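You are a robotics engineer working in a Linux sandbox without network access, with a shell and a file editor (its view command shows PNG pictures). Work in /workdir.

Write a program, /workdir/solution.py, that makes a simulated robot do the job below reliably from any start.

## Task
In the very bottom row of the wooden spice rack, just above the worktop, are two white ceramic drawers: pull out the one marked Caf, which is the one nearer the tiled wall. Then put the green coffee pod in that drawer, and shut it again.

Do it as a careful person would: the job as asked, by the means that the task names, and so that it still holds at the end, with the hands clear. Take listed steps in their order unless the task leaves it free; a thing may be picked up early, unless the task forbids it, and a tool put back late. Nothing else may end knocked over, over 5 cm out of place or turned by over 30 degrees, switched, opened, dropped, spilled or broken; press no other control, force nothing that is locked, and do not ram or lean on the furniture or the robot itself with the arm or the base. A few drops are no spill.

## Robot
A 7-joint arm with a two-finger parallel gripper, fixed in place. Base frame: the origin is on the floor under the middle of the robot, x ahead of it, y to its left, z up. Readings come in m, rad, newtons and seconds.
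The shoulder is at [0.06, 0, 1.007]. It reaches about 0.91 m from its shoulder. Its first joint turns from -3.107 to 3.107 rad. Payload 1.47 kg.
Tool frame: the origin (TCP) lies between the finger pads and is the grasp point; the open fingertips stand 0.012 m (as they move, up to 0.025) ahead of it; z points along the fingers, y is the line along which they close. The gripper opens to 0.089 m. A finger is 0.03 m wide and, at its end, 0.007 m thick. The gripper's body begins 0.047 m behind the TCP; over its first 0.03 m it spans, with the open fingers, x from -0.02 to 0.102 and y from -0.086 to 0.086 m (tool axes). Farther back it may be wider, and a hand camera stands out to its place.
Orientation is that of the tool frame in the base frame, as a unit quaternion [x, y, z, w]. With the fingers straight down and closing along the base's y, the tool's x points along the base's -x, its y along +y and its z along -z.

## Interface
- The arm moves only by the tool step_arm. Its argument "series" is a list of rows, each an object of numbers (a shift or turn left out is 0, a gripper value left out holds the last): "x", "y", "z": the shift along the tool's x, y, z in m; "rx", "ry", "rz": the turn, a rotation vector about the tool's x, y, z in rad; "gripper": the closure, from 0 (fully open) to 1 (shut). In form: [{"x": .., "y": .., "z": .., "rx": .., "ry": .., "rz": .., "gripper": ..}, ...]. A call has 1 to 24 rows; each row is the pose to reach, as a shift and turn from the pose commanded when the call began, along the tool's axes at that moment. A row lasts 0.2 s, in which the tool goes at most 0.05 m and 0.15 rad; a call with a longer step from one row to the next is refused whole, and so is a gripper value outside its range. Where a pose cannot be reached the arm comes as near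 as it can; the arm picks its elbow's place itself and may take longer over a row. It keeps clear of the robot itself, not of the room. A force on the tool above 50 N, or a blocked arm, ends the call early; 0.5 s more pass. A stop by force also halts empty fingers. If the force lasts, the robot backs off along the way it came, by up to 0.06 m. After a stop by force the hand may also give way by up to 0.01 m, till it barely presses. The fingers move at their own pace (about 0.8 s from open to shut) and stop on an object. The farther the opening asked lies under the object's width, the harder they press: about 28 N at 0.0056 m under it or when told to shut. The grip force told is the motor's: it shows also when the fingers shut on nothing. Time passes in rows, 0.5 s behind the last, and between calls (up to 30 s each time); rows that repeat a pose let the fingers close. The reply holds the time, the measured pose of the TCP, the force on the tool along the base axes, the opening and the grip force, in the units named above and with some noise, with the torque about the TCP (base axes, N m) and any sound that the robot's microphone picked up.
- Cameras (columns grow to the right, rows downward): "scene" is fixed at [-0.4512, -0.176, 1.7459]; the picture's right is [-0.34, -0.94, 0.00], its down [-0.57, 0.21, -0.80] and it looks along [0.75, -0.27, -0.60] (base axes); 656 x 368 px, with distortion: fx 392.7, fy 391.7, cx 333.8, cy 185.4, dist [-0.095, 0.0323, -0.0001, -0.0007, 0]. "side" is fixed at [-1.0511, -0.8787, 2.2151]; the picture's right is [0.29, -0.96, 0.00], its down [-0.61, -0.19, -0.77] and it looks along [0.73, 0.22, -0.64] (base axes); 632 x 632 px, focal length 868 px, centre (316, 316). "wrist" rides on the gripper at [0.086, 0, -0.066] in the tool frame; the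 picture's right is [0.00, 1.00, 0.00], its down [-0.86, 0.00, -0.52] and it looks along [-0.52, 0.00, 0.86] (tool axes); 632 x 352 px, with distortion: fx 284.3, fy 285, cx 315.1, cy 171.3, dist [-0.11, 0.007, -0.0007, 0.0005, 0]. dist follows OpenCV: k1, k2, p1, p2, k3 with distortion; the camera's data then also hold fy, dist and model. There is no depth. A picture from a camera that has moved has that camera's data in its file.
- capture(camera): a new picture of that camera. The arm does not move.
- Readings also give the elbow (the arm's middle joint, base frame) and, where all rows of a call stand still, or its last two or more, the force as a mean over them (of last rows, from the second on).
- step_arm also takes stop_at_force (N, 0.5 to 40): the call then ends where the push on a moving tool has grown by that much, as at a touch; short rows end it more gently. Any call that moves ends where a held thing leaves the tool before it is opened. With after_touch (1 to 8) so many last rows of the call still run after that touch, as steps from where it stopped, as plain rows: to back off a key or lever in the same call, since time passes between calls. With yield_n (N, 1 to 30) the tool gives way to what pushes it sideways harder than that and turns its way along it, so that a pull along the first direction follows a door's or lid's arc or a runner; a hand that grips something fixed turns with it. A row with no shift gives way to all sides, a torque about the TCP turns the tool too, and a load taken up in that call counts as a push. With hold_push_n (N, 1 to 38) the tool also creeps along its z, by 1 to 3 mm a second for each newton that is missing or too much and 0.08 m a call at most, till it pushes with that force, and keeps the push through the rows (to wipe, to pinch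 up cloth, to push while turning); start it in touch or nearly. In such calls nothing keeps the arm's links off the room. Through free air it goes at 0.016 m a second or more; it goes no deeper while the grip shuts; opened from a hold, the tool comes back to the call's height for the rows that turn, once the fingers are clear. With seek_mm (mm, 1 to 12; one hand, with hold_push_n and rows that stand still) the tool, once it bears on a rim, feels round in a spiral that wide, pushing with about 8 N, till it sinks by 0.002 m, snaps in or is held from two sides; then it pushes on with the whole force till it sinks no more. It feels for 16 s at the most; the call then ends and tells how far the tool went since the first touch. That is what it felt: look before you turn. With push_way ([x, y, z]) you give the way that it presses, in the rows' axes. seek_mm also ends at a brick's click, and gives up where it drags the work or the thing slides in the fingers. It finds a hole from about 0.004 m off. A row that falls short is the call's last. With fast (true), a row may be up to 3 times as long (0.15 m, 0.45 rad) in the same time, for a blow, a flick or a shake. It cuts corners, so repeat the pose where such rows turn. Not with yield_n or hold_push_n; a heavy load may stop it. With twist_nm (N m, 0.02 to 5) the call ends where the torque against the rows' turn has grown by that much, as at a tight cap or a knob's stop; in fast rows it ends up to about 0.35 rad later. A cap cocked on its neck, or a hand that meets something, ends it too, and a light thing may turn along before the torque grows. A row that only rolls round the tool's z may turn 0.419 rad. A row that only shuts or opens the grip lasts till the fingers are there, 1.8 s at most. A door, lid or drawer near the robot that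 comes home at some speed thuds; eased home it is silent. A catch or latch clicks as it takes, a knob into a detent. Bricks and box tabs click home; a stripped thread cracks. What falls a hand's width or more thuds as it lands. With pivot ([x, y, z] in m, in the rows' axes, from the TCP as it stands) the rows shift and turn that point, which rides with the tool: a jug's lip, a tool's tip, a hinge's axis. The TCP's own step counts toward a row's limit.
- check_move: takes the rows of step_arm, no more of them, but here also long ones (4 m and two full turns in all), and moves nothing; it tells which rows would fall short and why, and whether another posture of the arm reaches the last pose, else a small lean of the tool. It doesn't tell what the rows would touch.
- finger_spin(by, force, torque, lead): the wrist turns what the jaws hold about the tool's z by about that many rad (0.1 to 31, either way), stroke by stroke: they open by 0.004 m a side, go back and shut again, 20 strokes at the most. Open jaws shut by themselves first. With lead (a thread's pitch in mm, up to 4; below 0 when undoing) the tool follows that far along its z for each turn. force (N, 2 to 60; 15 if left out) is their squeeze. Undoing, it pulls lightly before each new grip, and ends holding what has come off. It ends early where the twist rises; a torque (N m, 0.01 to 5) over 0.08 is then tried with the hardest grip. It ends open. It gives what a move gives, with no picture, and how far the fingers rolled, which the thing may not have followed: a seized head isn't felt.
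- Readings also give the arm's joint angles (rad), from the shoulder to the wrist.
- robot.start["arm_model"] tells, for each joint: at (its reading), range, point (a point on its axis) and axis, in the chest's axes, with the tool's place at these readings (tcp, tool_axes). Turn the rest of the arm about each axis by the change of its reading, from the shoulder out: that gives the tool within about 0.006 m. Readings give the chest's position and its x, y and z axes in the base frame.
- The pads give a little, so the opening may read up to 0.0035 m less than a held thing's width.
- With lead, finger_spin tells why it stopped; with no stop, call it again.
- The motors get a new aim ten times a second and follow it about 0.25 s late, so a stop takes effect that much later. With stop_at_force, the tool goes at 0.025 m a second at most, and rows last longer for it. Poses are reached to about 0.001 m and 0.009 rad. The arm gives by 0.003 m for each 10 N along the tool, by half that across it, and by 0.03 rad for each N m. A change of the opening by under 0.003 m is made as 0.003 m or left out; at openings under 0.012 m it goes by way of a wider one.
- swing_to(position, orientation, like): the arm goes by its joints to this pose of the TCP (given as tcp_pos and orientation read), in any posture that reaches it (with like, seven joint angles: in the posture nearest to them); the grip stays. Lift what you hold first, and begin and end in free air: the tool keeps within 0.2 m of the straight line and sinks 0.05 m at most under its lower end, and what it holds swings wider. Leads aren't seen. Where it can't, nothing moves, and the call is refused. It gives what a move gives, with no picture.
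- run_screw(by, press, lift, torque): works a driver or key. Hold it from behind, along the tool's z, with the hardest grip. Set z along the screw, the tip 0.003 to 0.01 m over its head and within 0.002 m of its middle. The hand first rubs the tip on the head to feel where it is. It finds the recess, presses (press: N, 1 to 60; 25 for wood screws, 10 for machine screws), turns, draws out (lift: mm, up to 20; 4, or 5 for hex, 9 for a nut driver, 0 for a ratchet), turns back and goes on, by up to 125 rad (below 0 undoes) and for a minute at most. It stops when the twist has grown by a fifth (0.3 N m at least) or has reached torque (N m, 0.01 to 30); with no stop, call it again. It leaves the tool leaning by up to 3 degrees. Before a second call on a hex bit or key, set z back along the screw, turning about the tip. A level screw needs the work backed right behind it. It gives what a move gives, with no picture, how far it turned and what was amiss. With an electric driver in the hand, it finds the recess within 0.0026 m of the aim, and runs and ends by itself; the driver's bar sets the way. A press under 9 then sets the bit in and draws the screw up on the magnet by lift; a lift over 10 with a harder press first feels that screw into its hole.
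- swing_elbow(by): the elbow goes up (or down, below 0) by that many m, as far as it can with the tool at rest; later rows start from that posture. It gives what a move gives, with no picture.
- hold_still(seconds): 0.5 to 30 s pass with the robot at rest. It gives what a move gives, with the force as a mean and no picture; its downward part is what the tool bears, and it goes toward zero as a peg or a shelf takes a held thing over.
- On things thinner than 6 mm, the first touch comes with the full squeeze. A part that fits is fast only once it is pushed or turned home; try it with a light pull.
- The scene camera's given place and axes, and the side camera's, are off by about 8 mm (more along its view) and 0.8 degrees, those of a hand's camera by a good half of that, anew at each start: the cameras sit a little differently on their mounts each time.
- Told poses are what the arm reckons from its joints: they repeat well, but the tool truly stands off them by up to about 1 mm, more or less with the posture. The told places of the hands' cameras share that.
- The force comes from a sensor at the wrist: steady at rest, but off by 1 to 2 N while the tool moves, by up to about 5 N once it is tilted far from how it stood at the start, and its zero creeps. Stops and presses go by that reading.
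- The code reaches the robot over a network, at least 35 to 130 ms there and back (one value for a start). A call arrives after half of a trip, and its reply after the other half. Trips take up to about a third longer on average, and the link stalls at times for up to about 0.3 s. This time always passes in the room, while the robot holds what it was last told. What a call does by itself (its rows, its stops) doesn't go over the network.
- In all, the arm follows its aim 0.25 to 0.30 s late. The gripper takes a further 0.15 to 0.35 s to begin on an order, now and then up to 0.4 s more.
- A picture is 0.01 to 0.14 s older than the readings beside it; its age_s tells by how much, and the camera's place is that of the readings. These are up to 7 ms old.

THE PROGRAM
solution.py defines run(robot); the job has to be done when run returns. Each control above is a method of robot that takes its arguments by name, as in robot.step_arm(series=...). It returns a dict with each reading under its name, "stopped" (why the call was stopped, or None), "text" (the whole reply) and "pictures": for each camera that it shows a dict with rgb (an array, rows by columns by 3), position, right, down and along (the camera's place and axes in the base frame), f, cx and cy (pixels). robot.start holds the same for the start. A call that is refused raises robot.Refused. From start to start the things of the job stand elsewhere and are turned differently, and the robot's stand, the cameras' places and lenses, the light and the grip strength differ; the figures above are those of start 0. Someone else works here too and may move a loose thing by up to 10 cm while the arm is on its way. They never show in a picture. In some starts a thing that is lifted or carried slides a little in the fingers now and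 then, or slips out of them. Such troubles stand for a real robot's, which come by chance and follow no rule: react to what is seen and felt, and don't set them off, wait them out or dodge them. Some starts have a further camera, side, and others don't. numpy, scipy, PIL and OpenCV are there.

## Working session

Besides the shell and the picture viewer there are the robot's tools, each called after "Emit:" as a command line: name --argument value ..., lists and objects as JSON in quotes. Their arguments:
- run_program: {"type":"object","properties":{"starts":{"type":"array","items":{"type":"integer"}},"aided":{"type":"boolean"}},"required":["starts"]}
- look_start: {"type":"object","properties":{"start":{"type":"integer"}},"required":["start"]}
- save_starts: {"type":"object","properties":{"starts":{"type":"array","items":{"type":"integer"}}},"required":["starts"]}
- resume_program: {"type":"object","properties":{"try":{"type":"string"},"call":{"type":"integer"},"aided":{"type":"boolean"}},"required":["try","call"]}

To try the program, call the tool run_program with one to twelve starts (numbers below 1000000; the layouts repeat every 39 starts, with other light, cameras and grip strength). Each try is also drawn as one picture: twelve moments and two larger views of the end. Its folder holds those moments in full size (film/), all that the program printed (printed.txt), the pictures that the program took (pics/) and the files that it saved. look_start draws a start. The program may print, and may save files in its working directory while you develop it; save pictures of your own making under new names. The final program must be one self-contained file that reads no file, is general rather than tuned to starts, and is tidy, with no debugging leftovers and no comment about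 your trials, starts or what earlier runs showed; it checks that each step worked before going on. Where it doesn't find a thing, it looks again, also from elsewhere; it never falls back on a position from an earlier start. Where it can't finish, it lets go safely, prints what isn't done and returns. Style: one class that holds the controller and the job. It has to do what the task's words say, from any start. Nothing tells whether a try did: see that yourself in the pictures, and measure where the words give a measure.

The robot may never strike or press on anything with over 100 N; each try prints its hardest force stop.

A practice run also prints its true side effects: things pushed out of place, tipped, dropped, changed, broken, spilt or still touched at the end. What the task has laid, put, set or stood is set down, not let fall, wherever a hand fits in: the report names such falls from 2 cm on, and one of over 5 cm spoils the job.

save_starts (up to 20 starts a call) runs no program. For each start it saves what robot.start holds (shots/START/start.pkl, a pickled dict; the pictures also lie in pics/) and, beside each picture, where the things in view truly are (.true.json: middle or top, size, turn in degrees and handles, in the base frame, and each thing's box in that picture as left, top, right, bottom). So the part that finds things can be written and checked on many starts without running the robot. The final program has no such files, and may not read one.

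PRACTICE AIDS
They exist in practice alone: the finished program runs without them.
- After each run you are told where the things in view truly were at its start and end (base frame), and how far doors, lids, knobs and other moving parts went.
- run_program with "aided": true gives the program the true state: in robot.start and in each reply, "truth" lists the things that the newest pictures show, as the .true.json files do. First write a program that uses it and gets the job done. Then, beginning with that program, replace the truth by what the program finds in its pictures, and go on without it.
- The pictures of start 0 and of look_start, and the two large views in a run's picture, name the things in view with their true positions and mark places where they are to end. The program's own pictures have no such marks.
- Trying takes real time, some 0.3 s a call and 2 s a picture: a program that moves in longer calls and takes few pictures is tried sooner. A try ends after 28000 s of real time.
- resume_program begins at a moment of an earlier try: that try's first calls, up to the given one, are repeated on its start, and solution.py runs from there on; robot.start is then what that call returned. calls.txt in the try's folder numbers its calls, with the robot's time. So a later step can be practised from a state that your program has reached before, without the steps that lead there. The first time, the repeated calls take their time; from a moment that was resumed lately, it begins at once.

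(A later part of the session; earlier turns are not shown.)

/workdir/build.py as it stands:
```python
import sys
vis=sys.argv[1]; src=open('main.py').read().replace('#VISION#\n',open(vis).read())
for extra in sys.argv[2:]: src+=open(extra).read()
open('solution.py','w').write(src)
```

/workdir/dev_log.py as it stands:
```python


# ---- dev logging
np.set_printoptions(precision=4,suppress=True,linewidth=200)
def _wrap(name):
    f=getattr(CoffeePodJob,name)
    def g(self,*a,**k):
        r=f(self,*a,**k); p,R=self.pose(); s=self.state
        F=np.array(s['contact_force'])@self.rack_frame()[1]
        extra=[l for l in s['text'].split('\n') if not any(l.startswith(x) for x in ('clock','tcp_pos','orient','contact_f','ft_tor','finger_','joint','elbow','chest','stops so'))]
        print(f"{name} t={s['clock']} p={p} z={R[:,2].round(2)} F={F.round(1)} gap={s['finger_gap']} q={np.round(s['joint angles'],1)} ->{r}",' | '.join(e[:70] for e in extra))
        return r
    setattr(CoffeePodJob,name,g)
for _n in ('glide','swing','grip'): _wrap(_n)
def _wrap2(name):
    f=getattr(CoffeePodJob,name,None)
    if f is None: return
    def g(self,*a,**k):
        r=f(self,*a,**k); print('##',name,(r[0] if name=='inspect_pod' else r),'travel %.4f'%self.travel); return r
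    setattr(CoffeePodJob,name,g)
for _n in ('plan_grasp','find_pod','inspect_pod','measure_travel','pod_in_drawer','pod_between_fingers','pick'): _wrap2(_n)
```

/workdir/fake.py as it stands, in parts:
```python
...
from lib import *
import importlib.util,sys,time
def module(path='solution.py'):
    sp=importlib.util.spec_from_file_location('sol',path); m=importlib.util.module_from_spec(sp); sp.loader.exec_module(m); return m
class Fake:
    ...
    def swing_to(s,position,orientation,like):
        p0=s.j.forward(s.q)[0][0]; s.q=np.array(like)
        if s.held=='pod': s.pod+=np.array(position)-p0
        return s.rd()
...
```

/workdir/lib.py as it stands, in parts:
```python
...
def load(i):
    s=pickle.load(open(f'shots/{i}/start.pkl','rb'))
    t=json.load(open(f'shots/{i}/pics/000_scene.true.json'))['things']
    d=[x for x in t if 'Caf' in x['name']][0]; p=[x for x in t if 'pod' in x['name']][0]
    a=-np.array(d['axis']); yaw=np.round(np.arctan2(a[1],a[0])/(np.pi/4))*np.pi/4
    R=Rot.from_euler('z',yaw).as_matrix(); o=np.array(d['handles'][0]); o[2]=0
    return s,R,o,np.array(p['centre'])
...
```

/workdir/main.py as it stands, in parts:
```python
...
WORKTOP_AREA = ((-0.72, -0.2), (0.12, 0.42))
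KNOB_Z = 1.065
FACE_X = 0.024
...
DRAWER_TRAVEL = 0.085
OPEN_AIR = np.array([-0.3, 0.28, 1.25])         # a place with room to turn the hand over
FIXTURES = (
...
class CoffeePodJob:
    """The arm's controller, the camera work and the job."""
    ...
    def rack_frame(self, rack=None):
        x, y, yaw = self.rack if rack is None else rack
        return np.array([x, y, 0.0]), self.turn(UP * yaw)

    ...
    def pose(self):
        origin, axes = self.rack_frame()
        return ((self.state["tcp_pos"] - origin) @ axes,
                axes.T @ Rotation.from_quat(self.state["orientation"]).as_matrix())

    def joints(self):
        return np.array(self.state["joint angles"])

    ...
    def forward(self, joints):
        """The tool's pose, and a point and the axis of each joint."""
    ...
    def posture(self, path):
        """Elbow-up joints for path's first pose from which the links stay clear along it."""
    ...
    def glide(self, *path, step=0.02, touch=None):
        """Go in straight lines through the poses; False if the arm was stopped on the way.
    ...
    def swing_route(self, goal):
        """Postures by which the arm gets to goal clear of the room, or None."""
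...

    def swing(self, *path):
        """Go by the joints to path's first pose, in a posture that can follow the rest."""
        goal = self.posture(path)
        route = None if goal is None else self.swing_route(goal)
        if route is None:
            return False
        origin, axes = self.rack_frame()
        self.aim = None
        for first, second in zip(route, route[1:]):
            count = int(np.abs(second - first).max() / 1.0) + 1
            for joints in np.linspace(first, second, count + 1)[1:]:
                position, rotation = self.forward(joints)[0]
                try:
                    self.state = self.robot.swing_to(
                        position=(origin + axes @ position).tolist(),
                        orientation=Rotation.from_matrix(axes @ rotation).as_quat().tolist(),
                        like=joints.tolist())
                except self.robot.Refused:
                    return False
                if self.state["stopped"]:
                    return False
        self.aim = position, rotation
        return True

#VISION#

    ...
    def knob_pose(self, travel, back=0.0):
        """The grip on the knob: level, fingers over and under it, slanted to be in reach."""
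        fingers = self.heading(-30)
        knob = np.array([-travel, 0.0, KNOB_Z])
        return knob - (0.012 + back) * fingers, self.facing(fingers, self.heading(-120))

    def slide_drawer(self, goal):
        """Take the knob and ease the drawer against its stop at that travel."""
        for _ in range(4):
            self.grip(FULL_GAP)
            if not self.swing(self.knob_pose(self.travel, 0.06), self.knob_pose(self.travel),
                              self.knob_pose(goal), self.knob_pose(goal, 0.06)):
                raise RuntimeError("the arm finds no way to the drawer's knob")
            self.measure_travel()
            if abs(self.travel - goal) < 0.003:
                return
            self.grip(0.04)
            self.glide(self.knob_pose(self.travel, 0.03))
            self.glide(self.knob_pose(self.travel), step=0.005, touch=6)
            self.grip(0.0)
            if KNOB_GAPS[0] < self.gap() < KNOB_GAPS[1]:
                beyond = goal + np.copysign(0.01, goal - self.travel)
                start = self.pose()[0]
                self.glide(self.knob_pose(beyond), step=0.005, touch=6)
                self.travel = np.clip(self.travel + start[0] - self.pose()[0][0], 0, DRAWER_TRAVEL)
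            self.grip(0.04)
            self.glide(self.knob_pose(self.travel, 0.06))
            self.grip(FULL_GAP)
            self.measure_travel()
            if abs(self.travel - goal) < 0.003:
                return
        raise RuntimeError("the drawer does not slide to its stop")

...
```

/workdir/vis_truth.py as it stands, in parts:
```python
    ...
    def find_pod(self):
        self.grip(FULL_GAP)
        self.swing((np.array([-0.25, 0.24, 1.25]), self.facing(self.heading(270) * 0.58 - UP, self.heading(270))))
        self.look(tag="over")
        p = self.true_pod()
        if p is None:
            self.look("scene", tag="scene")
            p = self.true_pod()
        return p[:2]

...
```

Emit:
run_program --starts '[24,8,1]' --aided true

```text
start 24: the program ran to its end; ended at 160 s after 106 calls; force stops 0; side effects: none; picture: runs/009_start24/film.png
truly, at the start (base frame, m): ceramic drawer marked Caf middle [0.142, 0.848, 1.069], slid to 0.0 (shut 0.0, open 0.085); coffee pod middle [0.257, 0.247, 0.932], turned -57.0 degrees
truly, at the end (base frame, m): ceramic drawer marked Caf middle [0.142, 0.848, 1.069], slid to -0.0 (shut 0.0, open 0.085); coffee pod middle [0.182, 0.868, 1.047], turned 137.0 degrees; spice jar middle [0.015, 0.686, 1.182], turned 41.0 degrees; spice jar middle [0.055, 0.731, 1.182], turned 40.0 degrees; spice jar middle [0.104, 0.774, 1.182], turned 40.0 degrees; ceramic drawer marked Th middle [0.029, 0.735, 1.069], slid to 0.0 (shut 0.0, open 0.085); spice jar middle [-0.024, 0.721, 1.182], turned 42.0 degrees; spice jar middle [0.149, 0.82, 1.182], turned 33.0 degrees; dishwasher tablet middle [0.441, 0.512, 0.928], turned -53.0 degrees; spice jar middle [0.023, 0.769, 1.182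], turned 58.0 degrees; spice jar middle [0.066, 0.812, 1.182], turned 37.0 degrees; dishwasher tablet middle [0.487, 0.494, 0.928], turned -34.0 degrees; ceramic drawer marked Cumin middle [0.002, 0.707, 1.413], slid to 0.0 (shut 0.0, open 0.085); spice jar middle [0.187, 0.865, 1.182], turned 32.0 degrees; ceramic drawer marked Sauge middle [0.057, 0.762, 1.413], slid to 0.0 (shut 0.0, open 0.085); dishwasher tablet middle [0.505, 0.448, 0.928], turned -52.0 degrees
truly, parts that move: ceramic drawer marked Caf slides from 0 (shut) to 85 (open) mm: 0 at the start, 0 to 85 on the way, -0 at the end; ceramic drawer marked Th slides from 0 (shut) to 85 (open) mm: 0 at the start, 0 to 0 on the way, 0 at the end; ceramic drawer marked Sauge slides from 0 (shut) to 85 (open) mm: 0 at the start, 0 to 0 on the way, 0 at the end; ceramic drawer marked Tilleul slides from 0 (shut) to 85 (open) mm: 0 at the start, 0 to 0 on the way, 0 at the end; ceramic drawer marked Cumin slides from 0 (shut) to 85 (open) mm: 0 at the start, 0 to 0 on the way, 0 at the end; oven temperature dial turns from 0 (shut) to 260 (open) degrees: 0 at the start, 0 to 0 on the way, 0 at the end; plate drawer slides from 0 (shut) to 410 (open) mm: 0 at the start, 0 to 0 on the way, 0 at the end
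0276  1.0936] z=[ 0.27 -0.61 -0.74] F=[ 0.2 -0.1  0.2] gap=0.0324 q=[ 1.4  0.9 -0.   0.7 -0.1  0.8  2.3] ->True 
grip t=110.2 p=[-0.0102 -0.0276  1.094 ] z=[ 0.27 -0.6  -0.75] F=[ 0.3 -0.1 -0.1] gap=0.0424 q=[ 1.4  0.9 -0.   0.7 -0.1  0.9  2.3] ->None mean force: [-0.05, 0.23, -0.1]
glide t=117.1 p=[-0.0459  0.0508  1.2004] z=[ 0.3  -0.48 -0.82] F=[ 0.1 -0.1  0.1] gap=0.0424 q=[ 1.4  0.6  0.   0.7 -0.   1.2  2.3] ->True 
swing t=123.9 p=[-0.0697  0.0694  1.1905] z=[ 0.25 -0.59 -0.77] F=[ 0.4 -0.2  0.2] gap=0.0424 q=[ 1.4  0.3  0.1  1.2 -0.2  0.9  0.8] ->True 
   true pod [-0.0219 -0.0431  1.047 ] 180
## pod_in_drawer True travel 0.0850
grip t=126.5 p=[-0.0697  0.0694  1.19  ] z=[ 0.25 -0.59 -0.77] F=[ 0.2 -0.2 -0.1] gap=0.0884 q=[ 1.4  0.3  0.1  1.2 -0.2  0.9  0.8] ->None mean force: [-0.01, 0.19, -0.05]
swing t=135.1 p=[-0.1479  0.0364  1.0656] z=[ 0.87 -0.5   0.  ] F=[ 0.3 -0.3  0.2] gap=0.0884 q=[ 1.1  0.4  0.   1.9  2.1  1.  -0.8] ->True 
## measure_travel None travel 0.0850
grip t=138.1 p=[-0.1471  0.0362  1.0653] z=[ 0.87 -0.5  -0.  ] F=[ 0.1 -0.3  0.1] gap=0.0396 q=[ 1.1  0.4  0.   1.9  2.1  1.  -0.8] ->None mean force: [0.05, 0.31, 0.12]
glide t=139.3 p=[-0.1215  0.0214  1.0649] z=[ 0.87 -0.5  -0.  ] F=[0.1 0.  0. ] gap=0.0396 q=[ 1.1  0.4  0.   1.8  2.1  0.9 -0.8] ->True 
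glide t=141.1 p=[-0.0952  0.0066  1.0648] z=[ 0.87 -0.5  -0.  ] F=[-0.1 -0.1  0.3] gap=0.0396 q=[ 1.1  0.5  0.   1.6  2.1  0.9 -0.8] ->True 
grip t=142.5 p=[-0.0957  0.0066  1.0672] z=[ 0.87 -0.5   0.  ] F=[-0.1 -0.3  2.8] gap=0.0172 q=[ 1.1  0.5  0.   1.6  2.1  0.9 -0.8] ->None mean force: [0.21, 0.11, 1.37]
glide t=147.2 p=[-0.0103  0.0066  1.0671] z=[ 0.86 -0.5   0.01] F=[-0.6 -1.1  3.2] gap=0.0172 q=[ 1.2  0.6  0.1  1.4  2.2  0.7 -0.8] ->False heard: thud | stopped in row 20: the force on the tool changed by as much as was ask
grip t=148.6 p=[-0.0104  0.0064  1.0651] z=[ 0.86 -0.5  -0.  ] F=[ 0.1 -0.1 -0.1] gap=0.0396 q=[ 1.2  0.6  0.1  1.4  2.2  0.7 -0.8] ->None mean force: [0.44, -0.04, 1.25]
glide t=150.6 p=[-0.0624  0.0351  1.0644] z=[ 0.87 -0.5   0.  ] F=[ 0.1 -0.1  0.2] gap=0.0396 q=[ 1.1  0.5  0.1  1.7  2.2  0.8 -0.9] ->True 
grip t=152.1 p=[-0.0623  0.0351  1.0646] z=[ 0.87 -0.5   0.  ] F=[ 0.1 -0.1  0.1] gap=0.0888 q=[ 1.1  0.5  0.1  1.7  2.2  0.8 -0.9] ->None mean force: [0.01, 0.25, 0.14]
## measure_travel None travel -0.0000
swing t=160.3 p=[-0.24    0.2     1.2004] z=[ 0.   -0.34 -0.94] F=[ 0.4 -0.1 -0.1] gap=0.0888 q=[ 1.3 -0.1  0.   1.6 -0.2  1.4  2.1] ->True

start 8: the program crashed; ended at 118 s after 83 calls; force stops 0; side effects: none; picture: runs/009_start8/film.png
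truly, at the start (base frame, m): ceramic drawer marked Caf middle [0.399, -0.7, 1.069], slid to 0.0 (shut 0.0, open 0.085); coffee pod middle [0.236, -0.67, 0.932], turned -173.0 degrees
truly, at the end (base frame, m): ceramic drawer marked Caf middle [0.314, -0.7, 1.069], slid to 0.085 (shut 0.0, open 0.085); coffee pod middle [0.326, -0.733, 1.047], turned -138.0 degrees; ceramic drawer marked Caf top [0.315, -0.7, 1.035], turned -90.0 degrees; spice jar middle [0.374, -0.621, 1.182], turned -95.0 degrees; spice jar middle [0.374, -0.685, 1.182], turned -103.0 degrees; spice jar middle [0.378, -0.556, 1.182], turned -95.0 degrees; spice jar middle [0.379, -0.744, 1.182], turned -103.0 degrees; spice jar middle [0.428, -0.621, 1.182], turned -98.0 degrees; spice jar middle [0.375, -0.495, 1.182], turned -94.0 degrees; spice jar middle [0.43, -0.682, 1.182], turned -93.0 degrees; spice jar middle [0.427, -0.56, 1.182], turned -77.0 degrees; spice jar middle [0.426, -0.747, 1.182], turned -80.0 degrees; ceramic drawer marked Th middle [0.399, -0.541, 1.069], slid to 0.0 (shut 0.0, open 0.085); spice jar middle [0.427, -0.493, 1.182], turned -93.0 degrees; ceramic drawer marked Sauge middle [0.398, -0.58, 1.413], slid to 0.0 (shut 0.0, open 0.085); ceramic drawer marked Tilleul middle [0.399, -0.7, 1.41], slid to 0.0 (shut 0.0, open 0.085)
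truly, parts that move: ceramic drawer marked Caf slides from 0 (shut) to 85 (open) mm: 0 at the start, 0 to 85 on the way, 85 at the end; ceramic drawer marked Cumin slides from 0 (shut) to 85 (open) mm: 0 at the start, 0 to 0 on the way, 0 at the end; ceramic drawer marked Sauge slides from 0 (shut) to 85 (open) mm: 0 at the start, 0 to 0 on the way, 0 at the end; ceramic drawer marked Th slides from 0 (shut) to 85 (open) mm: 0 at the start, 0 to 0 on the way, 0 at the end; ceramic drawer marked Tilleul slides from 0 (shut) to 85 (open) mm: 0 at the start, 0 to 0 on the way, 0 at the end
 inspect_pod [-0.141  0.083] travel 0.0850
## plan_grasp (135, 0) travel 0.0850
glide t=82.9 p=[-0.1413  0.0831  0.987 ] z=[ 0.  0. -1.] F=[0.1 0.1 0.2] gap=0.06 q=[-1.3  0.6 -0.1  1.2  0.   1.4  2.5] ->True 
glide t=85.1 p=[-0.1412  0.0832  0.9498] z=[ 0.  0. -1.] F=[-0.1 -0.1  0. ] gap=0.06 q=[-1.3  0.6 -0.1  1.3  0.   1.3  2.5] ->True 
   true pod [-0.141  0.083  0.932] 0
## pod_between_fingers True travel 0.0850
grip t=88.4 p=[-0.1412  0.083   0.9503] z=[ 0.  0. -1.] F=[0.  0.1 0.2] gap=0.0327 q=[-1.3  0.6 -0.1  1.3  0.   1.3  2.5] ->None mean force: [0.0, -0.01, 0.06]
glide t=90.4 p=[-0.1411  0.0831  1.0299] z=[ 0.  0. -1.] F=[ 0.1  0.  -0.2] gap=0.0327 q=[-1.3  0.6 -0.1  1.   0.1  1.5  2.5] ->True 
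## pick (135, 0) travel 0.0850
swing t=93.5 p=[-0.0446  0.0503  1.2002] z=[ 0.31 -0.4  -0.86] F=[ 0.1  0.3 -0.1] gap=0.0324 q=[-1.3  0.5 -0.1  1.   0.3  1.2  1.9] ->True 
glide t=102.1 p=[-0.0035 -0.0248  1.0759] z=[ 0.32 -0.4  -0.86] F=[0.3 0.2 0.1] gap=0.0324 q=[-1.3  0.8 -0.   0.8  0.2  1.1  1.9] ->True 
grip t=103.4 p=[-0.0034 -0.0235  1.0759] z=[ 0.32 -0.4  -0.86] F=[0.2 0.1 0. ] gap=0.042 q=[-1.3  0.8 -0.   0.8  0.2  1.1  1.9] ->None mean force: [0.27, 0.18, -0.09]
glide t=110.9 p=[-0.0454  0.0497  1.1991] z=[ 0.31 -0.4  -0.86] F=[ 0.3 -0.2 -0.3] gap=0.042 q=[-1.3  0.4 -0.1  1.   0.2  1.2  1.9] ->True 
swing t=115.5 p=[-0.0703  0.0697  1.1899] z=[ 0.25 -0.6  -0.76] F=[0.  0.1 0. ] gap=0.042 q=[-1.3  0.1  0.1  1.5  0.1  0.8  0.3] ->True 
   true pod [ 0.004 -0.033  1.047] 0
## pod_in_drawer True travel 0.0850
grip t=118.2 p=[-0.0698  0.0699  1.1901] z=[ 0.25 -0.6  -0.76] F=[ 0.3  0.1 -0.1] gap=0.0888 q=[-1.3  0.1  0.   1.5  0.1  0.8  0.3] ->None mean force: [0.09, 0.11, -0.13]
swing t=118.2 p=[-0.0698  0.0699  1.1901] z=[ 0.25 -0.6  -0.76] F=[ 0.3  0.1 -0.1] gap=0.0888 q=[-1.3  0.1  0.   1.5  0.1  0.8  0.3] ->False mean force: [0.09, 0.11, -0.13]
Traceback (most recent call last):
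  File "solution.py", line 557, in run
    CoffeePodJob(robot).run()
    ~~~~~~~~~~~~~~~~~~~~~~~^^
  File "solution.py", line 552, in run
    self.slide_drawer(0.0)
    ~~~~~~~~~~~~~~~~~^^^^^
  File "solution.py", line 393, in slide_drawer
    raise RuntimeError("the arm finds no way to the drawer's knob")
RuntimeError: the arm finds no way to the drawer's knob

start 1: the program crashed; ended at 26 s after 22 calls; force stops 0; side effects: none; picture: runs/009_start1/film.png
truly, at the start (base frame, m): ceramic drawer marked Caf middle [0.499, -0.6, 1.069], slid to 0.0 (shut 0.0, open 0.085); coffee pod middle [0.201, -0.558, 0.932], turned 33.0 degrees
truly, at the end (base frame, m): ceramic drawer marked Caf middle [0.499, -0.6, 1.069], slid to 0.0 (shut 0.0, open 0.085); coffee pod middle [0.201, -0.558, 0.932], turned 33.0 degrees; spice jar middle [0.475, -0.395, 1.182], turned -94.0 degrees; spice jar middle [0.478, -0.456, 1.182], turned -95.0 degrees; spice jar middle [0.474, -0.521, 1.182], turned -95.0 degrees; spice jar middle [0.527, -0.393, 1.182], turned -93.0 degrees; ceramic drawer marked Cumin middle [0.498, -0.401, 1.413], slid to 0.0 (shut 0.0, open 0.085); spice jar middle [0.527, -0.46, 1.182], turned -77.0 degrees; ceramic drawer marked Th middle [0.499, -0.441, 1.069], slid to 0.0 (shut 0.0, open 0.085); spice jar middle [0.474, -0.585, 1.182], turned -103.0 degrees; ceramic drawer marked Sauge middle [0.498, -0.48, 1.413], slid to 0.0 (shut 0.0, open 0.085); spice jar middle [0.528, -0.521, 1.182], turned -98.0 degrees; dishwasher tablet middle [0.126, -0.61, 0.928], turned 172.0 degrees; spice jar middle [0.479, -0.644, 1.182], turned -103.0 degrees; spice jar middle [0.53, -0.582, 1.182], turned -93.0 degrees; dishwasher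 tablet middle [0.036, -0.61, 0.928], turned 173.0 degrees
truly, parts that move: ceramic drawer marked Caf slides from 0 (shut) to 85 (open) mm: 0 at the start, 0 to 0 on the way, 0 at the end; ceramic drawer marked Sauge slides from 0 (shut) to 85 (open) mm: 0 at the start, 0 to 0 on the way, 0 at the end; ceramic drawer marked Cumin slides from 0 (shut) to 85 (open) mm: 0 at the start, 0 to 0 on the way, 0 at the end; ceramic drawer marked Th slides from 0 (shut) to 85 (open) mm: 0 at the start, 0 to 0 on the way, 0 at the end; ceramic drawer marked Tilleul slides from 0 (shut) to 85 (open) mm: 0 at the start, 0 to 0 on the way, 0 at the end
swing t=3.3 p=[-0.14    0.1     1.1997] z=[ 0.43 -0.52 -0.74] F=[-0.5 -0.3 -0.3] gap=0.0889 q=[-1.3 -0.2  0.   1.9  0.3  0.8  1.6] ->True 
swing t=12.1 p=[-0.0901  0.15    1.1697] z=[ 0.82 -0.58 -0.05] F=[ 0.2 -0.1 -0.4] gap=0.0889 q=[-1.2 -0.4 -0.   2.4  2.1  0.7 -2.2] ->True 
swing t=16.6 p=[-0.0973  0.0557  1.0645] z=[ 0.86 -0.5  -0.  ] F=[ 0.1  0.5 -0.1] gap=0.0889 q=[-1.2  0.1 -0.1  2.2  2.1  1.1 -0.9] ->True 
grip t=18.6 p=[-0.0971  0.056   1.0648] z=[ 0.86 -0.5  -0.  ] F=[ 0.4  0.  -0.3] gap=0.0889 q=[-1.2  0.1 -0.1  2.2  2.1  1.1 -0.9] ->None mean force: [0.34, 0.04, -0.35]
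swing t=24.0 p=[-0.2501  0.2402  1.2503] z=[ 0.01 -0.5  -0.87] F=[-0.5 -0.5 -0.3] gap=0.0889 q=[-1.2 -0.6  0.   2.  -0.2  1.3  0.4] ->True 
   true pod [-0.221  0.042  0.932] 0
## find_pod [-0.221  0.042] travel 0.0000
## plan_grasp (195, 0) travel 0.0000
grip t=26.1 p=[-0.2498  0.2402  1.2499] z=[ 0.   -0.5  -0.87] F=[-0.6 -0.3 -0.2] gap=0.0889 q=[-1.2 -0.6  0.   2.  -0.2  1.3  0.4] ->None mean force: [-0.51, -0.41, -0.27]
swing t=26.1 p=[-0.2498  0.2402  1.2499] z=[ 0.   -0.5  -0.87] F=[-0.6 -0.3 -0.2] gap=0.0889 q=[-1.2 -0.6  0.   2.  -0.2  1.3  0.4] ->False mean force: [-0.51, -0.41, -0.27]
Traceback (most recent call last):
  File "solution.py", line 557, in run
    CoffeePodJob(robot).run()
    ~~~~~~~~~~~~~~~~~~~~~~~^^
  File "solution.py", line 551, in run
    self.bring_pod()
    ~~~~~~~~~~~~~~^^
  File "solution.py", line 540, in bring_pod
    self.slide_drawer(DRAWER_TRAVEL)
    ~~~~~~~~~~~~~~~~~^^^^^^^^^^^^^^^
  File "solution.py", line 393, in slide_drawer
    raise RuntimeError("the arm finds no way to the drawer's knob")
RuntimeError: the arm finds no way to the drawer's knob
```

```bash
cd /workdir; cat > t13.py <<'EOF'
from fake import *
m=module()
for i,q,tr in ((1,[-1.2,-0.6,0.,2.,-0.2,1.3,0.4],0),(8,[-1.3,0.1,0.,1.5,0.1,0.8,0.3],.085)):
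    f=Fake(i,m); j=f.k; j.travel=tr; j.berth=.03
    q=np.array(q); j.state=dict(j.state); j.state['joint angles']=q; j.state['finger_gap']=.0889
    g=j.posture([j.knob_pose(tr,.06),j.knob_pose(tr),j.knob_pose(.085-tr),j.knob_pose(.085-tr,.06)])
    print(g, j.swing_route(g))
EOF
python3 t13.py; tail -4 runs/009_start1/calls.txt runs/009_start8/calls.txt; grep -n "heard\|stopped" runs/009_*/printed.txt | cut -c1-250; ls runs/009_start8; python3 -c "
import pickle;print(pickle.load(open('shots/0/start.pkl','rb'))['arm_model']['range'])"
```

```text
[-1.3014  0.1743  0.      2.101   2.1521  0.9972 -0.8804] [array([-1.2, -0.6,  0. ,  2. , -0.2,  1.3,  0.4]), array([-1.5814, -0.9227, -0.3815,  2.5721,  1.3024,  1.2634, -0.1149]), array([-1.3014,  0.1743,  0.    ,  2.101 ,  2.1521,  0.9972, -0.8804])]
[-1.7112  0.4343  0.0002  1.7652  1.8034  1.2636 -0.6649] [array([-1.3,  0.1,  0. ,  1.5,  0.1,  0.8,  0.3]), array([-1.4554, -0.6101, -0.2606,  2.0598,  0.2357,  1.0246, -0.1345]), array([-1.7112,  0.4343,  0.0002,  1.7652,  1.8034,  1.2636, -0.6649])]
runs/009_start24/printed.txt:16:glide t=53.6 p=[-0.0957  0.0058  1.0671] z=[ 0.87 -0.5   0.01] F=[ 0.6 -0.3  2.8] gap=0.0172 q=[ 1.1  0.5  0.   1.6  2.1  0.9 -0.8] ->False stopped in row 20: the force on the tool changed by as much as was ask
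runs/009_start24/printed.txt:71:glide t=147.2 p=[-0.0103  0.0066  1.0671] z=[ 0.86 -0.5   0.01] F=[-0.6 -1.1  3.2] gap=0.0172 q=[ 1.2  0.6  0.1  1.4  2.2  0.7 -0.8] ->False heard: thud | stopped in row 20: the force on the tool changed by as much as 
runs/009_start8/printed.txt:34:glide t=62.7 p=[-0.0951  0.006   1.065 ] z=[ 0.87 -0.5   0.  ] F=[ 1.5  0.7 -0.3] gap=0.0171 q=[-1.6  0.5 -0.   1.6  1.9  1.2 -0.6] ->False stopped in row 20: the force on the tool changed by as much as was ask
calls.txt
film
film.png
look_01_survey.pkl
look_02_survey.pkl
look_03_survey.pkl
look_04_over.pkl
look_05_hover.pkl
look_06_at.pkl
look_07_over.pkl
look_08_travel.pkl
look_09_travel.pkl
look_10_over.pkl
look_11_hover.pkl
look_12_at.pkl
look_13_entry.pkl
look_14_lookin.pkl
pics
printed.txt
solution.py
[[-3.05433, 3.05433], [-2.02458, 2.05949], [-3.05433, 3.05433], [-0.05236, 3.15905], [-3.05433, 3.05433], [-1.65806, 3.10669], [-3.05433, 3.05433]]tail: option used in invalid context -- 4
```

```bash
cd /workdir; cat >> dev_log.py <<'EOF'
_run0=run
def run(robot):
    f=robot.swing_to
    def g(**k):
        try: return f(**k)
        except robot.Refused as e:
            print('REFUSED',np.round(k['like'],2),e); raise
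    robot.swing_to=g
    _run0(robot)
_sr=CoffeePodJob.swing_route
def _sr2(self,goal):
    r=_sr(self,goal); print('   route',None if r is None else len(r), self.joints().round(3) if r is None else '', goal.round(3) if r is None else ''); return r
CoffeePodJob.swing_route=_sr2
EOF
python3 build.py vis_truth.py dev_log.py; tail -n 3 runs/009_start1/calls.txt;  tail -n 3 runs/009_start8/calls.txt
```

```text
19 25.1 s hold_still
20 25.1 s capture
21 26.1 s step_arm
80 116.5 s hold_still
81 116.6 s capture
82 118.2 s step_arm
```

Emit:
run_program --starts '[1]' --aided true

```text
start 1: the program crashed; ended at 26 s after 22 calls; force stops 0; side effects: none; picture: runs/010_start1/film.png
truly, at the start (base frame, m): ceramic drawer marked Caf middle [0.499, -0.6, 1.069], slid to 0.0 (shut 0.0, open 0.085); coffee pod middle [0.201, -0.558, 0.932], turned 33.0 degrees
truly, at the end (base frame, m): ceramic drawer marked Caf middle [0.499, -0.6, 1.069], slid to 0.0 (shut 0.0, open 0.085); coffee pod middle [0.201, -0.558, 0.932], turned 33.0 degrees; spice jar middle [0.475, -0.395, 1.182], turned -94.0 degrees; spice jar middle [0.478, -0.456, 1.182], turned -95.0 degrees; spice jar middle [0.474, -0.521, 1.182], turned -95.0 degrees; spice jar middle [0.527, -0.393, 1.182], turned -93.0 degrees; ceramic drawer marked Cumin middle [0.498, -0.401, 1.413], slid to 0.0 (shut 0.0, open 0.085); spice jar middle [0.527, -0.46, 1.182], turned -77.0 degrees; ceramic drawer marked Th middle [0.499, -0.441, 1.069], slid to 0.0 (shut 0.0, open 0.085); spice jar middle [0.474, -0.585, 1.182], turned -103.0 degrees; ceramic drawer marked Sauge middle [0.498, -0.48, 1.413], slid to 0.0 (shut 0.0, open 0.085); spice jar middle [0.528, -0.521, 1.182], turned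 -98.0 degrees; dishwasher tablet middle [0.126, -0.61, 0.928], turned 172.0 degrees; spice jar middle [0.479, -0.644, 1.182], turned -103.0 degrees; spice jar middle [0.53, -0.582, 1.182], turned -93.0 degrees; dishwasher tablet middle [0.036, -0.61, 0.928], turned 173.0 degrees
truly, parts that move: ceramic drawer marked Caf slides from 0 (shut) to 85 (open) mm: 0 at the start, 0 to 0 on the way, 0 at the end; ceramic drawer marked Sauge slides from 0 (shut) to 85 (open) mm: 0 at the start, 0 to 0 on the way, 0 at the end; ceramic drawer marked Cumin slides from 0 (shut) to 85 (open) mm: 0 at the start, 0 to 0 on the way, 0 at the end; ceramic drawer marked Th slides from 0 (shut) to 85 (open) mm: 0 at the start, 0 to 0 on the way, 0 at the end; ceramic drawer marked Tilleul slides from 0 (shut) to 85 (open) mm: 0 at the start, 0 to 0 on the way, 0 at the end
   route 2  
swing t=3.2 p=[-0.14    0.1003  1.2002] z=[ 0.43 -0.52 -0.74] F=[-0.7  0.  -0.3] gap=0.0889 q=[-1.3 -0.2  0.   1.9  0.3  0.8  1.6] ->True 
   route 2  
swing t=12.1 p=[-0.09    0.1493  1.1698] z=[ 0.82 -0.58 -0.05] F=[ 0.2 -0.1 -0.4] gap=0.0889 q=[-1.2 -0.4 -0.   2.4  2.1  0.7 -2.2] ->True 
   route 2  
swing t=16.5 p=[-0.0971  0.0556  1.0653] z=[ 0.86 -0.5  -0.  ] F=[ 0.3 -0.1 -0.4] gap=0.0889 q=[-1.2  0.1 -0.1  2.2  2.1  1.1 -0.9] ->True 
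grip t=18.6 p=[-0.0966  0.056   1.0655] z=[ 0.87 -0.5  -0.  ] F=[ 0.5  0.  -0.3] gap=0.0889 q=[-1.2  0.1 -0.1  2.2  2.1  1.1 -0.9] ->None mean force: [0.42, -0.04, -0.26]
   route 2  
swing t=23.8 p=[-0.2504  0.2403  1.2502] z=[ 0.   -0.5  -0.87] F=[-0.8 -0.3 -0.2] gap=0.0889 q=[-1.2 -0.6  0.   2.  -0.2  1.3  0.4] ->True 
   true pod [-0.221  0.042  0.932] 0
## find_pod [-0.221  0.042] travel 0.0000
## plan_grasp (195, 0) travel 0.0000
grip t=25.8 p=[-0.2501  0.2402  1.2498] z=[ 0.   -0.5  -0.87] F=[-0.7 -0.2 -0.3] gap=0.0889 q=[-1.2 -0.6  0.   2.  -0.2  1.3  0.4] ->None mean force: [-0.71, -0.24, -0.24]
   route 3  
REFUSED [-1.37 -0.76 -0.19  2.26  0.55  1.29  0.15] it found no way there; nothing moved
swing t=25.8 p=[-0.2501  0.2402  1.2498] z=[ 0.   -0.5  -0.87] F=[-0.7 -0.2 -0.3] gap=0.0889 q=[-1.2 -0.6  0.   2.  -0.2  1.3  0.4] ->False mean force: [-0.71, -0.24, -0.24]
Traceback (most recent call last):
  File "solution.py", line 587, in run
    _run0(robot)
    ~~~~~^^^^^^^
  File "solution.py", line 557, in run
    CoffeePodJob(robot).run()
    ~~~~~~~~~~~~~~~~~~~~~~~^^
  File "solution.py", line 551, in run
    self.bring_pod()
    ~~~~~~~~~~~~~~^^
  File "solution.py", line 540, in bring_pod
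    self.slide_drawer(DRAWER_TRAVEL)
    ~~~~~~~~~~~~~~~~~^^^^^^^^^^^^^^^
  File "solution.py", line 393, in slide_drawer
    raise RuntimeError("the arm finds no way to the drawer's knob")
RuntimeError: the arm finds no way to the drawer's knob
```

```bash
cd /workdir; cat > dev_x.py <<'EOF'
def run(robot):
    j=CoffeePodJob(robot); j.rack=np.array([0.475-0.024,-0.6,0.0]); j.berth=.03
    q0=j.joints(); print('q0',q0)
    def go(q,like=True,tag=''):
        o,A=j.rack_frame(); p,R=j.forward(np.array(q))[0]
        k=dict(position=(o+A@p).tolist(),orientation=Rotation.from_matrix(A@R).as_quat().tolist())
        if like is True: k['like']=list(map(float,q))
        elif like is not None: k['like']=list(map(float,like))
        try:
            j.state=robot.swing_to(**k); print(tag,'ok',np.round(q,2),'->',j.joints().round(2),'base p',np.round(k['position'],2),'elbow',j.state['elbow']); return True
        except robot.Refused as e: print(tag,'REFUSED',np.round(q,2),np.round(k['position'],2),e); return False
    tgt=np.array([-1.37,-0.76,-0.19,2.26,0.55,1.29,0.15])
    for part in (1,.75,.5,.25):
        if go(q0+(tgt-q0)*part,tag='part %.2f'%part): go(q0,tag='back')
    for k in range(7):
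        q=q0.copy(); q[k]=tgt[k]
        if go(q,tag='joint %d'%k): go(q0,tag='back')
    if go(tgt,like=None,tag='nolike'): go(q0,tag='back')
    p=j.forward(tgt)[0]
    print(j.glide(p), j.joints(), j.state['text'][-300:])
EOF
python3 build.py vis_truth.py dev_x.py
```

```text
(no output)
```

Emit:
resume_program --try "010_start1" --call 21

```text
start 1: the program ran to its end; ended at 50 s after 21 calls; force stops 0; side effects: none; picture: runs/011_start1/film.png
truly, at the start (base frame, m): ceramic drawer marked Caf middle [0.499, -0.6, 1.069], slid to 0.0 (shut 0.0, open 0.085); coffee pod middle [0.201, -0.558, 0.932], turned 33.0 degrees
truly, at the end (base frame, m): ceramic drawer marked Caf middle [0.499, -0.6, 1.069], slid to 0.0 (shut 0.0, open 0.085); coffee pod middle [0.201, -0.558, 0.932], turned 33.0 degrees; spice jar middle [0.475, -0.395, 1.182], turned -94.0 degrees; spice jar middle [0.478, -0.456, 1.182], turned -95.0 degrees; spice jar middle [0.474, -0.521, 1.182], turned -95.0 degrees; spice jar middle [0.527, -0.393, 1.182], turned -93.0 degrees; ceramic drawer marked Th middle [0.499, -0.441, 1.069], slid to 0.0 (shut 0.0, open 0.085); spice jar middle [0.527, -0.46, 1.182], turned -77.0 degrees; dishwasher tablet middle [0.126, -0.61, 0.928], turned 172.0 degrees; spice jar middle [0.474, -0.585, 1.182], turned -103.0 degrees; ceramic drawer marked Cumin middle [0.498, -0.401, 1.413], slid to 0.0 (shut 0.0, open 0.085); spice jar middle [0.528, -0.521, 1.182], turned -98.0 degrees; dishwasher tablet middle [0.036, -0.61, 0.928], turned 173.0 degrees; dishwasher tablet middle [0.081, -0.63, 0.928], turned -169.0 degrees; ceramic drawer marked Sauge middle [0.498, -0.48, 1.413], slid to 0.0 (shut 0.0, open 0.085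); spice jar middle [0.53, -0.582, 1.182], turned -93.0 degrees
truly, parts that move: ceramic drawer marked Caf slides from 0 (shut) to 85 (open) mm: 0 at the start, 0 to 0 on the way, 0 at the end; ceramic drawer marked Sauge slides from 0 (shut) to 85 (open) mm: 0 at the start, 0 to 0 on the way, 0 at the end; ceramic drawer marked Cumin slides from 0 (shut) to 85 (open) mm: 0 at the start, 0 to 0 on the way, 0 at the end; ceramic drawer marked Th slides from 0 (shut) to 85 (open) mm: 0 at the start, 0 to 0 on the way, 0 at the end; ceramic drawer marked Tilleul slides from 0 (shut) to 85 (open) mm: 0 at the start, 0 to 0 on the way, 0 at the end; ceramic drawer marked Sel slides from 0 (shut) to 85 (open) mm: 0 at the start, 0 to 0 on the way, 0 at the end; microwave timer dial turns from 0 (shut) to 300 (open) degrees: -0 at the start, -0 to -0 on the way, -0 at the end
.01  1.95 -0.21  1.31  0.42] -> [-1.16 -0.61  0.01  1.96 -0.21  1.31  0.42] base p [ 0.17 -0.36  1.25] elbow [0.0112, 0.1129, 1.2778]
joint 1 REFUSED [-1.16 -0.76  0.01  1.95 -0.21  1.31  0.42] [ 0.16 -0.32  1.31] it found no way there; nothing moved
joint 2 ok [-1.16 -0.6  -0.19  1.95 -0.21  1.31  0.42] -> [-1.17 -0.6  -0.18  1.95 -0.2   1.31  0.42] base p [ 0.09 -0.38  1.24] elbow [0.0029, 0.11, 1.2778]
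back ok [-1.16 -0.6   0.01  1.95 -0.21  1.31  0.42] -> [-1.15 -0.61  0.01  1.96 -0.21  1.31  0.43] base p [ 0.17 -0.36  1.25] elbow [0.01, 0.1132, 1.2779]
joint 3 ok [-1.16 -0.6   0.01  2.26 -0.21  1.31  0.42] -> [-1.13 -0.6  -0.01  2.26 -0.22  1.32  0.44] base p [ 0.16 -0.33  1.1 ] elbow [0.0071, 0.1109, 1.2779]
back ok [-1.16 -0.6   0.01  1.95 -0.21  1.31  0.42] -> [-1.15 -0.6   0.    1.95 -0.21  1.32  0.43] base p [ 0.17 -0.36  1.25] elbow [0.011, 0.1119, 1.279]
joint 4 ok [-1.16 -0.6   0.01  1.95  0.55  1.31  0.42] -> [-1.11 -0.61 -0.02  1.96  0.53  1.3   0.44] base p [ 0.32 -0.29  1.28] elbow [0.004, 0.1109, 1.2771]
back ok [-1.16 -0.6   0.01  1.95 -0.21  1.31  0.42] -> [-1.16 -0.61  0.    1.96 -0.21  1.3   0.42] base p [ 0.17 -0.36  1.25] elbow [0.0112, 0.1139, 1.2771]
joint 5 ok [-1.16 -0.6   0.01  1.95 -0.21  1.29  0.42] -> [-1.16 -0.6   0.01  1.95 -0.21  1.29  0.42] base p [ 0.17 -0.36  1.25] elbow [0.0111, 0.1129, 1.2779]
back ok [-1.16 -0.6   0.01  1.95 -0.21  1.31  0.42] -> [-1.16 -0.61  0.01  1.96 -0.21  1.31  0.42] base p [ 0.17 -0.36  1.25] elbow [0.0099, 0.1139, 1.2771]
joint 6 ok [-1.16 -0.6   0.01  1.95 -0.21  1.31  0.15] -> [-1.12 -0.6  -0.01  1.95 -0.23  1.32  0.17] base p [ 0.17 -0.36  1.25] elbow [0.0059, 0.1111, 1.2779]
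back ok [-1.16 -0.6   0.01  1.95 -0.21  1.31  0.42] -> [-1.16 -0.6   0.01  1.95 -0.2   1.31  0.42] base p [ 0.17 -0.36  1.25] elbow [0.0108, 0.1131, 1.2779]
nolike ok [-1.37 -0.76 -0.19  2.26  0.55  1.29  0.15] -> [-2.21 -0.77  0.26  2.2   0.94  1.66 -0.18] base p [ 0.17 -0.32  1.19] elbow [0.1709, 0.1258, 1.253]
back ok [-1.16 -0.6   0.01  1.95 -0.21  1.31  0.42] -> [-1.16 -0.6   0.01  1.95 -0.21  1.31  0.43] base p [ 0.17 -0.36  1.25] elbow [0.0109, 0.1129, 1.278]
True [-1.587 -0.74  -0.07   2.248  0.665  1.37   0.047] 05, -0.02]
finger_gap: 0.0889
finger_force: 0.0
joint angles: [-1.587, -0.74, -0.07, 2.248, 0.665, 1.37, 0.047]
elbow: [0.0589, 0.1589, 1.2591]
joints allow a turn about the tool's z of: [3.316, 0.0]
chest position: [0.0, 0.0001, 1.007]
chest axes: [[1.0, 0.0, 0.0], [0.0, 1.0, 0.0], [0.0, 0.0, 1.0]]
```

```bash
cd /workdir; head -12 runs/011_start1/printed.txt | cut -c1-200; python3 - <<'EOF'
import pickle
s=pickle.load(open('shots/1/start.pkl','rb')); print(s['text'])
EOF
```

```text
q0 [-1.157 -0.604  0.007  1.953 -0.208  1.312  0.424]
part 1.00 REFUSED [-1.37 -0.76 -0.19  2.26  0.55  1.29  0.15] [ 0.17 -0.32  1.19] it found no way there; nothing moved
part 0.75 REFUSED [-1.32 -0.72 -0.14  2.18  0.36  1.3   0.22] [ 0.17 -0.33  1.19] it found no way there; nothing moved
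part 0.50 REFUSED [-1.26 -0.68 -0.09  2.11  0.17  1.3   0.29] [ 0.17 -0.34  1.2 ] it found no way there; nothing moved
part 0.25 ok [-1.21 -0.64 -0.04  2.03 -0.02  1.31  0.36] -> [-1.22 -0.64 -0.04  2.03 -0.01  1.31  0.35] base p [ 0.17 -0.35  1.22] elbow [0.0128, 0.1239, 1.273]
back ok [-1.16 -0.6   0.01  1.95 -0.21  1.31  0.42] -> [-1.16 -0.6   0.01  1.95 -0.2   1.31  0.42] base p [ 0.17 -0.36  1.25] elbow [0.011, 0.1129, 1.2779]
joint 0 ok [-1.37 -0.6   0.01  1.95 -0.21  1.31  0.42] -> [-1.35 -0.61 -0.    1.96 -0.22  1.31  0.43] base p [ 0.09 -0.38  1.25] elbow [0.0329, 0.1211, 1.2781]
back ok [-1.16 -0.6   0.01  1.95 -0.21  1.31  0.42] -> [-1.16 -0.61  0.01  1.96 -0.21  1.31  0.42] base p [ 0.17 -0.36  1.25] elbow [0.0112, 0.1129, 1.2778]
joint 1 REFUSED [-1.16 -0.76  0.01  1.95 -0.21  1.31  0.42] [ 0.16 -0.32  1.31] it found no way there; nothing moved
joint 2 ok [-1.16 -0.6  -0.19  1.95 -0.21  1.31  0.42] -> [-1.17 -0.6  -0.18  1.95 -0.2   1.31  0.42] base p [ 0.09 -0.38  1.24] elbow [0.0029, 0.11, 1.2778]
back ok [-1.16 -0.6   0.01  1.95 -0.21  1.31  0.42] -> [-1.15 -0.61  0.01  1.96 -0.21  1.31  0.43] base p [ 0.17 -0.36  1.25] elbow [0.01, 0.1132, 1.2779]
joint 3 ok [-1.16 -0.6   0.01  2.26 -0.21  1.31  0.42] -> [-1.13 -0.6  -0.01  2.26 -0.22  1.32  0.44] base p [ 0.16 -0.33  1.1 ] elbow [0.0071, 0.1109, 1.2779]
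clock: 0.0
tcp_pos: [0.0493, -0.3166, 1.3189]
orientation: [0.0, 1.0, 0.0, 0.0]
contact_force: [0.0, 0.0, 0.0]
ft_torque: [0.0, 0.0, 0.0]
finger_gap: 0.0889
finger_force: 0.1
joint angles: [-1.613, -0.159, 0.007, 1.114, 0.002, 2.185, 1.536]
elbow: [0.0599, -0.0058, 1.3051]
chest position: [0.0, 0.0001, 1.007]
chest axes: [[1.0, -0.0002, 0.0], [0.0002, 1.0, 0.0], [0.0, 0.0, 1.0]]
```

View /workdir/runs/009_start24/film.png

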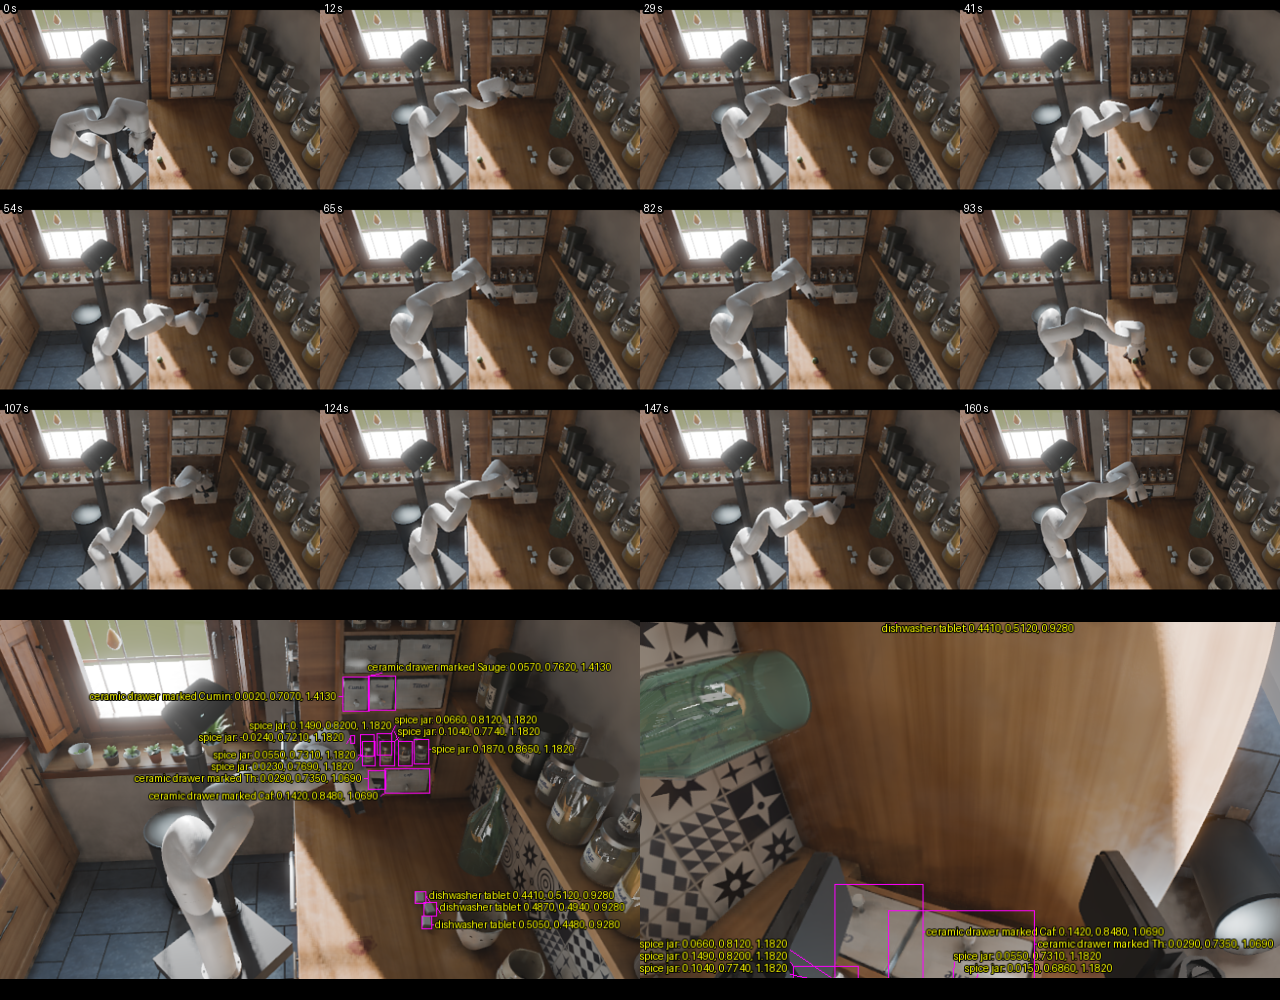

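```bash
cd /workdir; python3 - <<'EOF'
s=open('main.py').read()
def rep(a,b):
    global s
    assert s.count(a)==1,(s.count(a),a)
    s=s.replace(a,b)
def between(a,b,new):
    global s
    i=s.index(a); j=s.index(b,i); s=s[:i]+new+s[j:]
between("    def swing(self, *path):","#VISION#",'''    def swing_leg(self, first, second):
        """One short swing; where the robot refuses it, the tool takes the same way by rows."""
        origin, axes = self.rack_frame()
        position, rotation = self.forward(second)[0]
        try:
            self.state = self.robot.swing_to(
                position=(origin + axes @ position).tolist(),
                orientation=Rotation.from_matrix(axes @ rotation).as_quat().tolist(),
                like=second.tolist())
        except self.robot.Refused:
            return self.glide(*[self.forward(q)[0] for q in np.linspace(first, second, 5)[1:]])
        self.aim = None if self.state["stopped"] else (position, rotation)
        return self.aim is not None

    def swing(self, *path):
        """Go by the joints to path's first pose, in a posture that can follow the rest."""
        goal = self.posture(path)
        route = None if goal is None else self.swing_route(goal)
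        if route is None:
            return False
        for first, second in zip(route, route[1:]):
            postures = np.linspace(first, second, int(np.abs(second - first).max()) + 2)
            if not all(self.swing_leg(*leg) for leg in zip(postures, postures[1:])):
                return False
        return True

''')
rep("OPEN_AIR = np.array([-0.3, 0.28, 1.25]) ","OPEN_AIR = np.array([-0.28, 0.2, 1.22]) ")
rep("KNOB_Z = 1.065","KNOB_Z = 1.066")
between("                beyond = goal +","                self.travel = np.clip",'''                way, start = np.sign(goal - self.travel), self.pose()[0]
                if abs(goal - self.travel) < 0.01 or self.glide(
                        self.knob_pose(goal - 0.008 * way), step=0.005, touch=10):
                    self.glide(self.knob_pose(goal + 0.01 * way), step=0.0012, touch=6)
''')
open('main.py','w').write(s)
s=open('vis_truth.py').read()
rep("[-0.25, 0.24, 1.25]","[-0.26, 0.2, 1.25]")
open('vis_truth.py','w').write(s)
EOF
cat > dev_log.py <<'EOF'


# ---- dev logging
np.set_printoptions(precision=4,suppress=True,linewidth=200)
import os,time
def _log(*a):
    if os.environ.get('FAKE'): print(*a)
    else:
        with open('log.txt','a') as f: print(*a,file=f)
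def _wrap(name):
    f=getattr(CoffeePodJob,name)
    def g(self,*a,**k):
        r=f(self,*a,**k); p,R=self.pose(); s=self.state
        F=np.array(s['contact_force'])@self.rack_frame()[1]
        extra=[l for l in s['text'].split('\n') if l and not any(l.startswith(x) for x in ('clock','tcp_pos','orient','contact_f','ft_tor','finger_','joint','elbow','chest','stops so','mean f'))]
        _log(f"{name} t={s['clock']} p={p} z={R[:,2].round(2)} F={F.round(1)} gap={s['finger_gap']} q={np.round(s['joint angles'],1)} ->{r}",' | '.join(e[:90] for e in extra))
        if any('heard' in e or 'leant' in e or 'blocked' in e or 'limit' in e for e in extra) or (name=='swing' and not r): print('!',name,s['clock'],p,r,' | '.join(e[:60] for e in extra))
        return r
    setattr(CoffeePodJob,name,g)
for _n in ('glide','swing','grip'): _wrap(_n)
def _wrap2(name):
    f=getattr(CoffeePodJob,name,None)
    if f is None: return
    def g(self,*a,**k):
        t=time.process_time(); r=f(self,*a,**k); _log('##',name,(r[0] if isinstance(r,tuple) and name=='inspect_pod' else r),'travel %.4f'%self.travel,'cpu %.1f'%(time.process_time()-t)); return r
    setattr(CoffeePodJob,name,g)
for _n in ('plan_grasp','find_pod','inspect_pod','measure_travel','pod_in_drawer','pod_between_fingers','pick','find_rack','survey_rack'): _wrap2(_n)
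_run0=run
def run(robot):
    f=robot.swing_to
    def g(**k):
        try: return f(**k)
        except robot.Refused as e:
            print('REFUSED',np.round(k['like'],2),e); raise
    robot.swing_to=g
    _run0(robot)
EOF
sed -i 's/^import importlib.util,sys,time/import importlib.util,sys,time,os; os.environ["FAKE"]="1"/' fake.py
python3 build.py vis_truth.py dev_log.py; python3 fake.py $(seq 0 29) | cut -c1-36 | paste - - -
```

```text
0 None elbow 1.15 [] fails 3 ['(195,	1 None elbow 1.24 [] fails 0 ['(195,	2 None elbow 1.18 [] fails 0 ['(195,
3 None elbow 1.24 [] fails 0 ['(195,	4 None elbow 1.23 [] fails 0 ['(195,	5 None elbow 1.24 [] fails 0 ['(195,
6 None elbow 1.23 [] fails 3 ['(195,	7 None elbow 1.24 [] fails 0 ['(195,	8 None elbow 1.18 [] fails 0 ['None 
9 None elbow 1.23 [] fails 0 ['(195,	10 None elbow 1.24 [] fails 0 ['(195	11 None elbow 1.24 [] fails 0 ['(195
12 None elbow 1.16 [] fails 0 ['(195	13 None elbow 1.24 [] fails 0 ['(195	14 None elbow 1.16 [] fails 0 ['(195
15 None elbow 1.23 [] fails 0 ['(195	16 None elbow 1.25 [] fails 0 ['(195	17 None elbow 1.16 [] fails 0 ['(195
18 None elbow 1.23 [] fails 0 ['(195	19 None elbow 1.25 [] fails 0 ['(195	20 None elbow 1.24 [] fails 3 ['(195
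21 None elbow 1.18 [] fails 0 ['(135	22 None elbow 1.24 [] fails 0 ['(195	23 None elbow 1.25 [] fails 0 ['(195
24 None elbow 1.15 [] fails 0 ['(195	25 None elbow 1.20 [] fails 3 ['(195	26 None elbow 1.23 [] fails 2 ['(195
27 None elbow 1.23 [] fails 0 ['(195	28 None elbow 1.24 [] fails 0 ['(195	29 None elbow 1.22 [] fails 0 ['None
```

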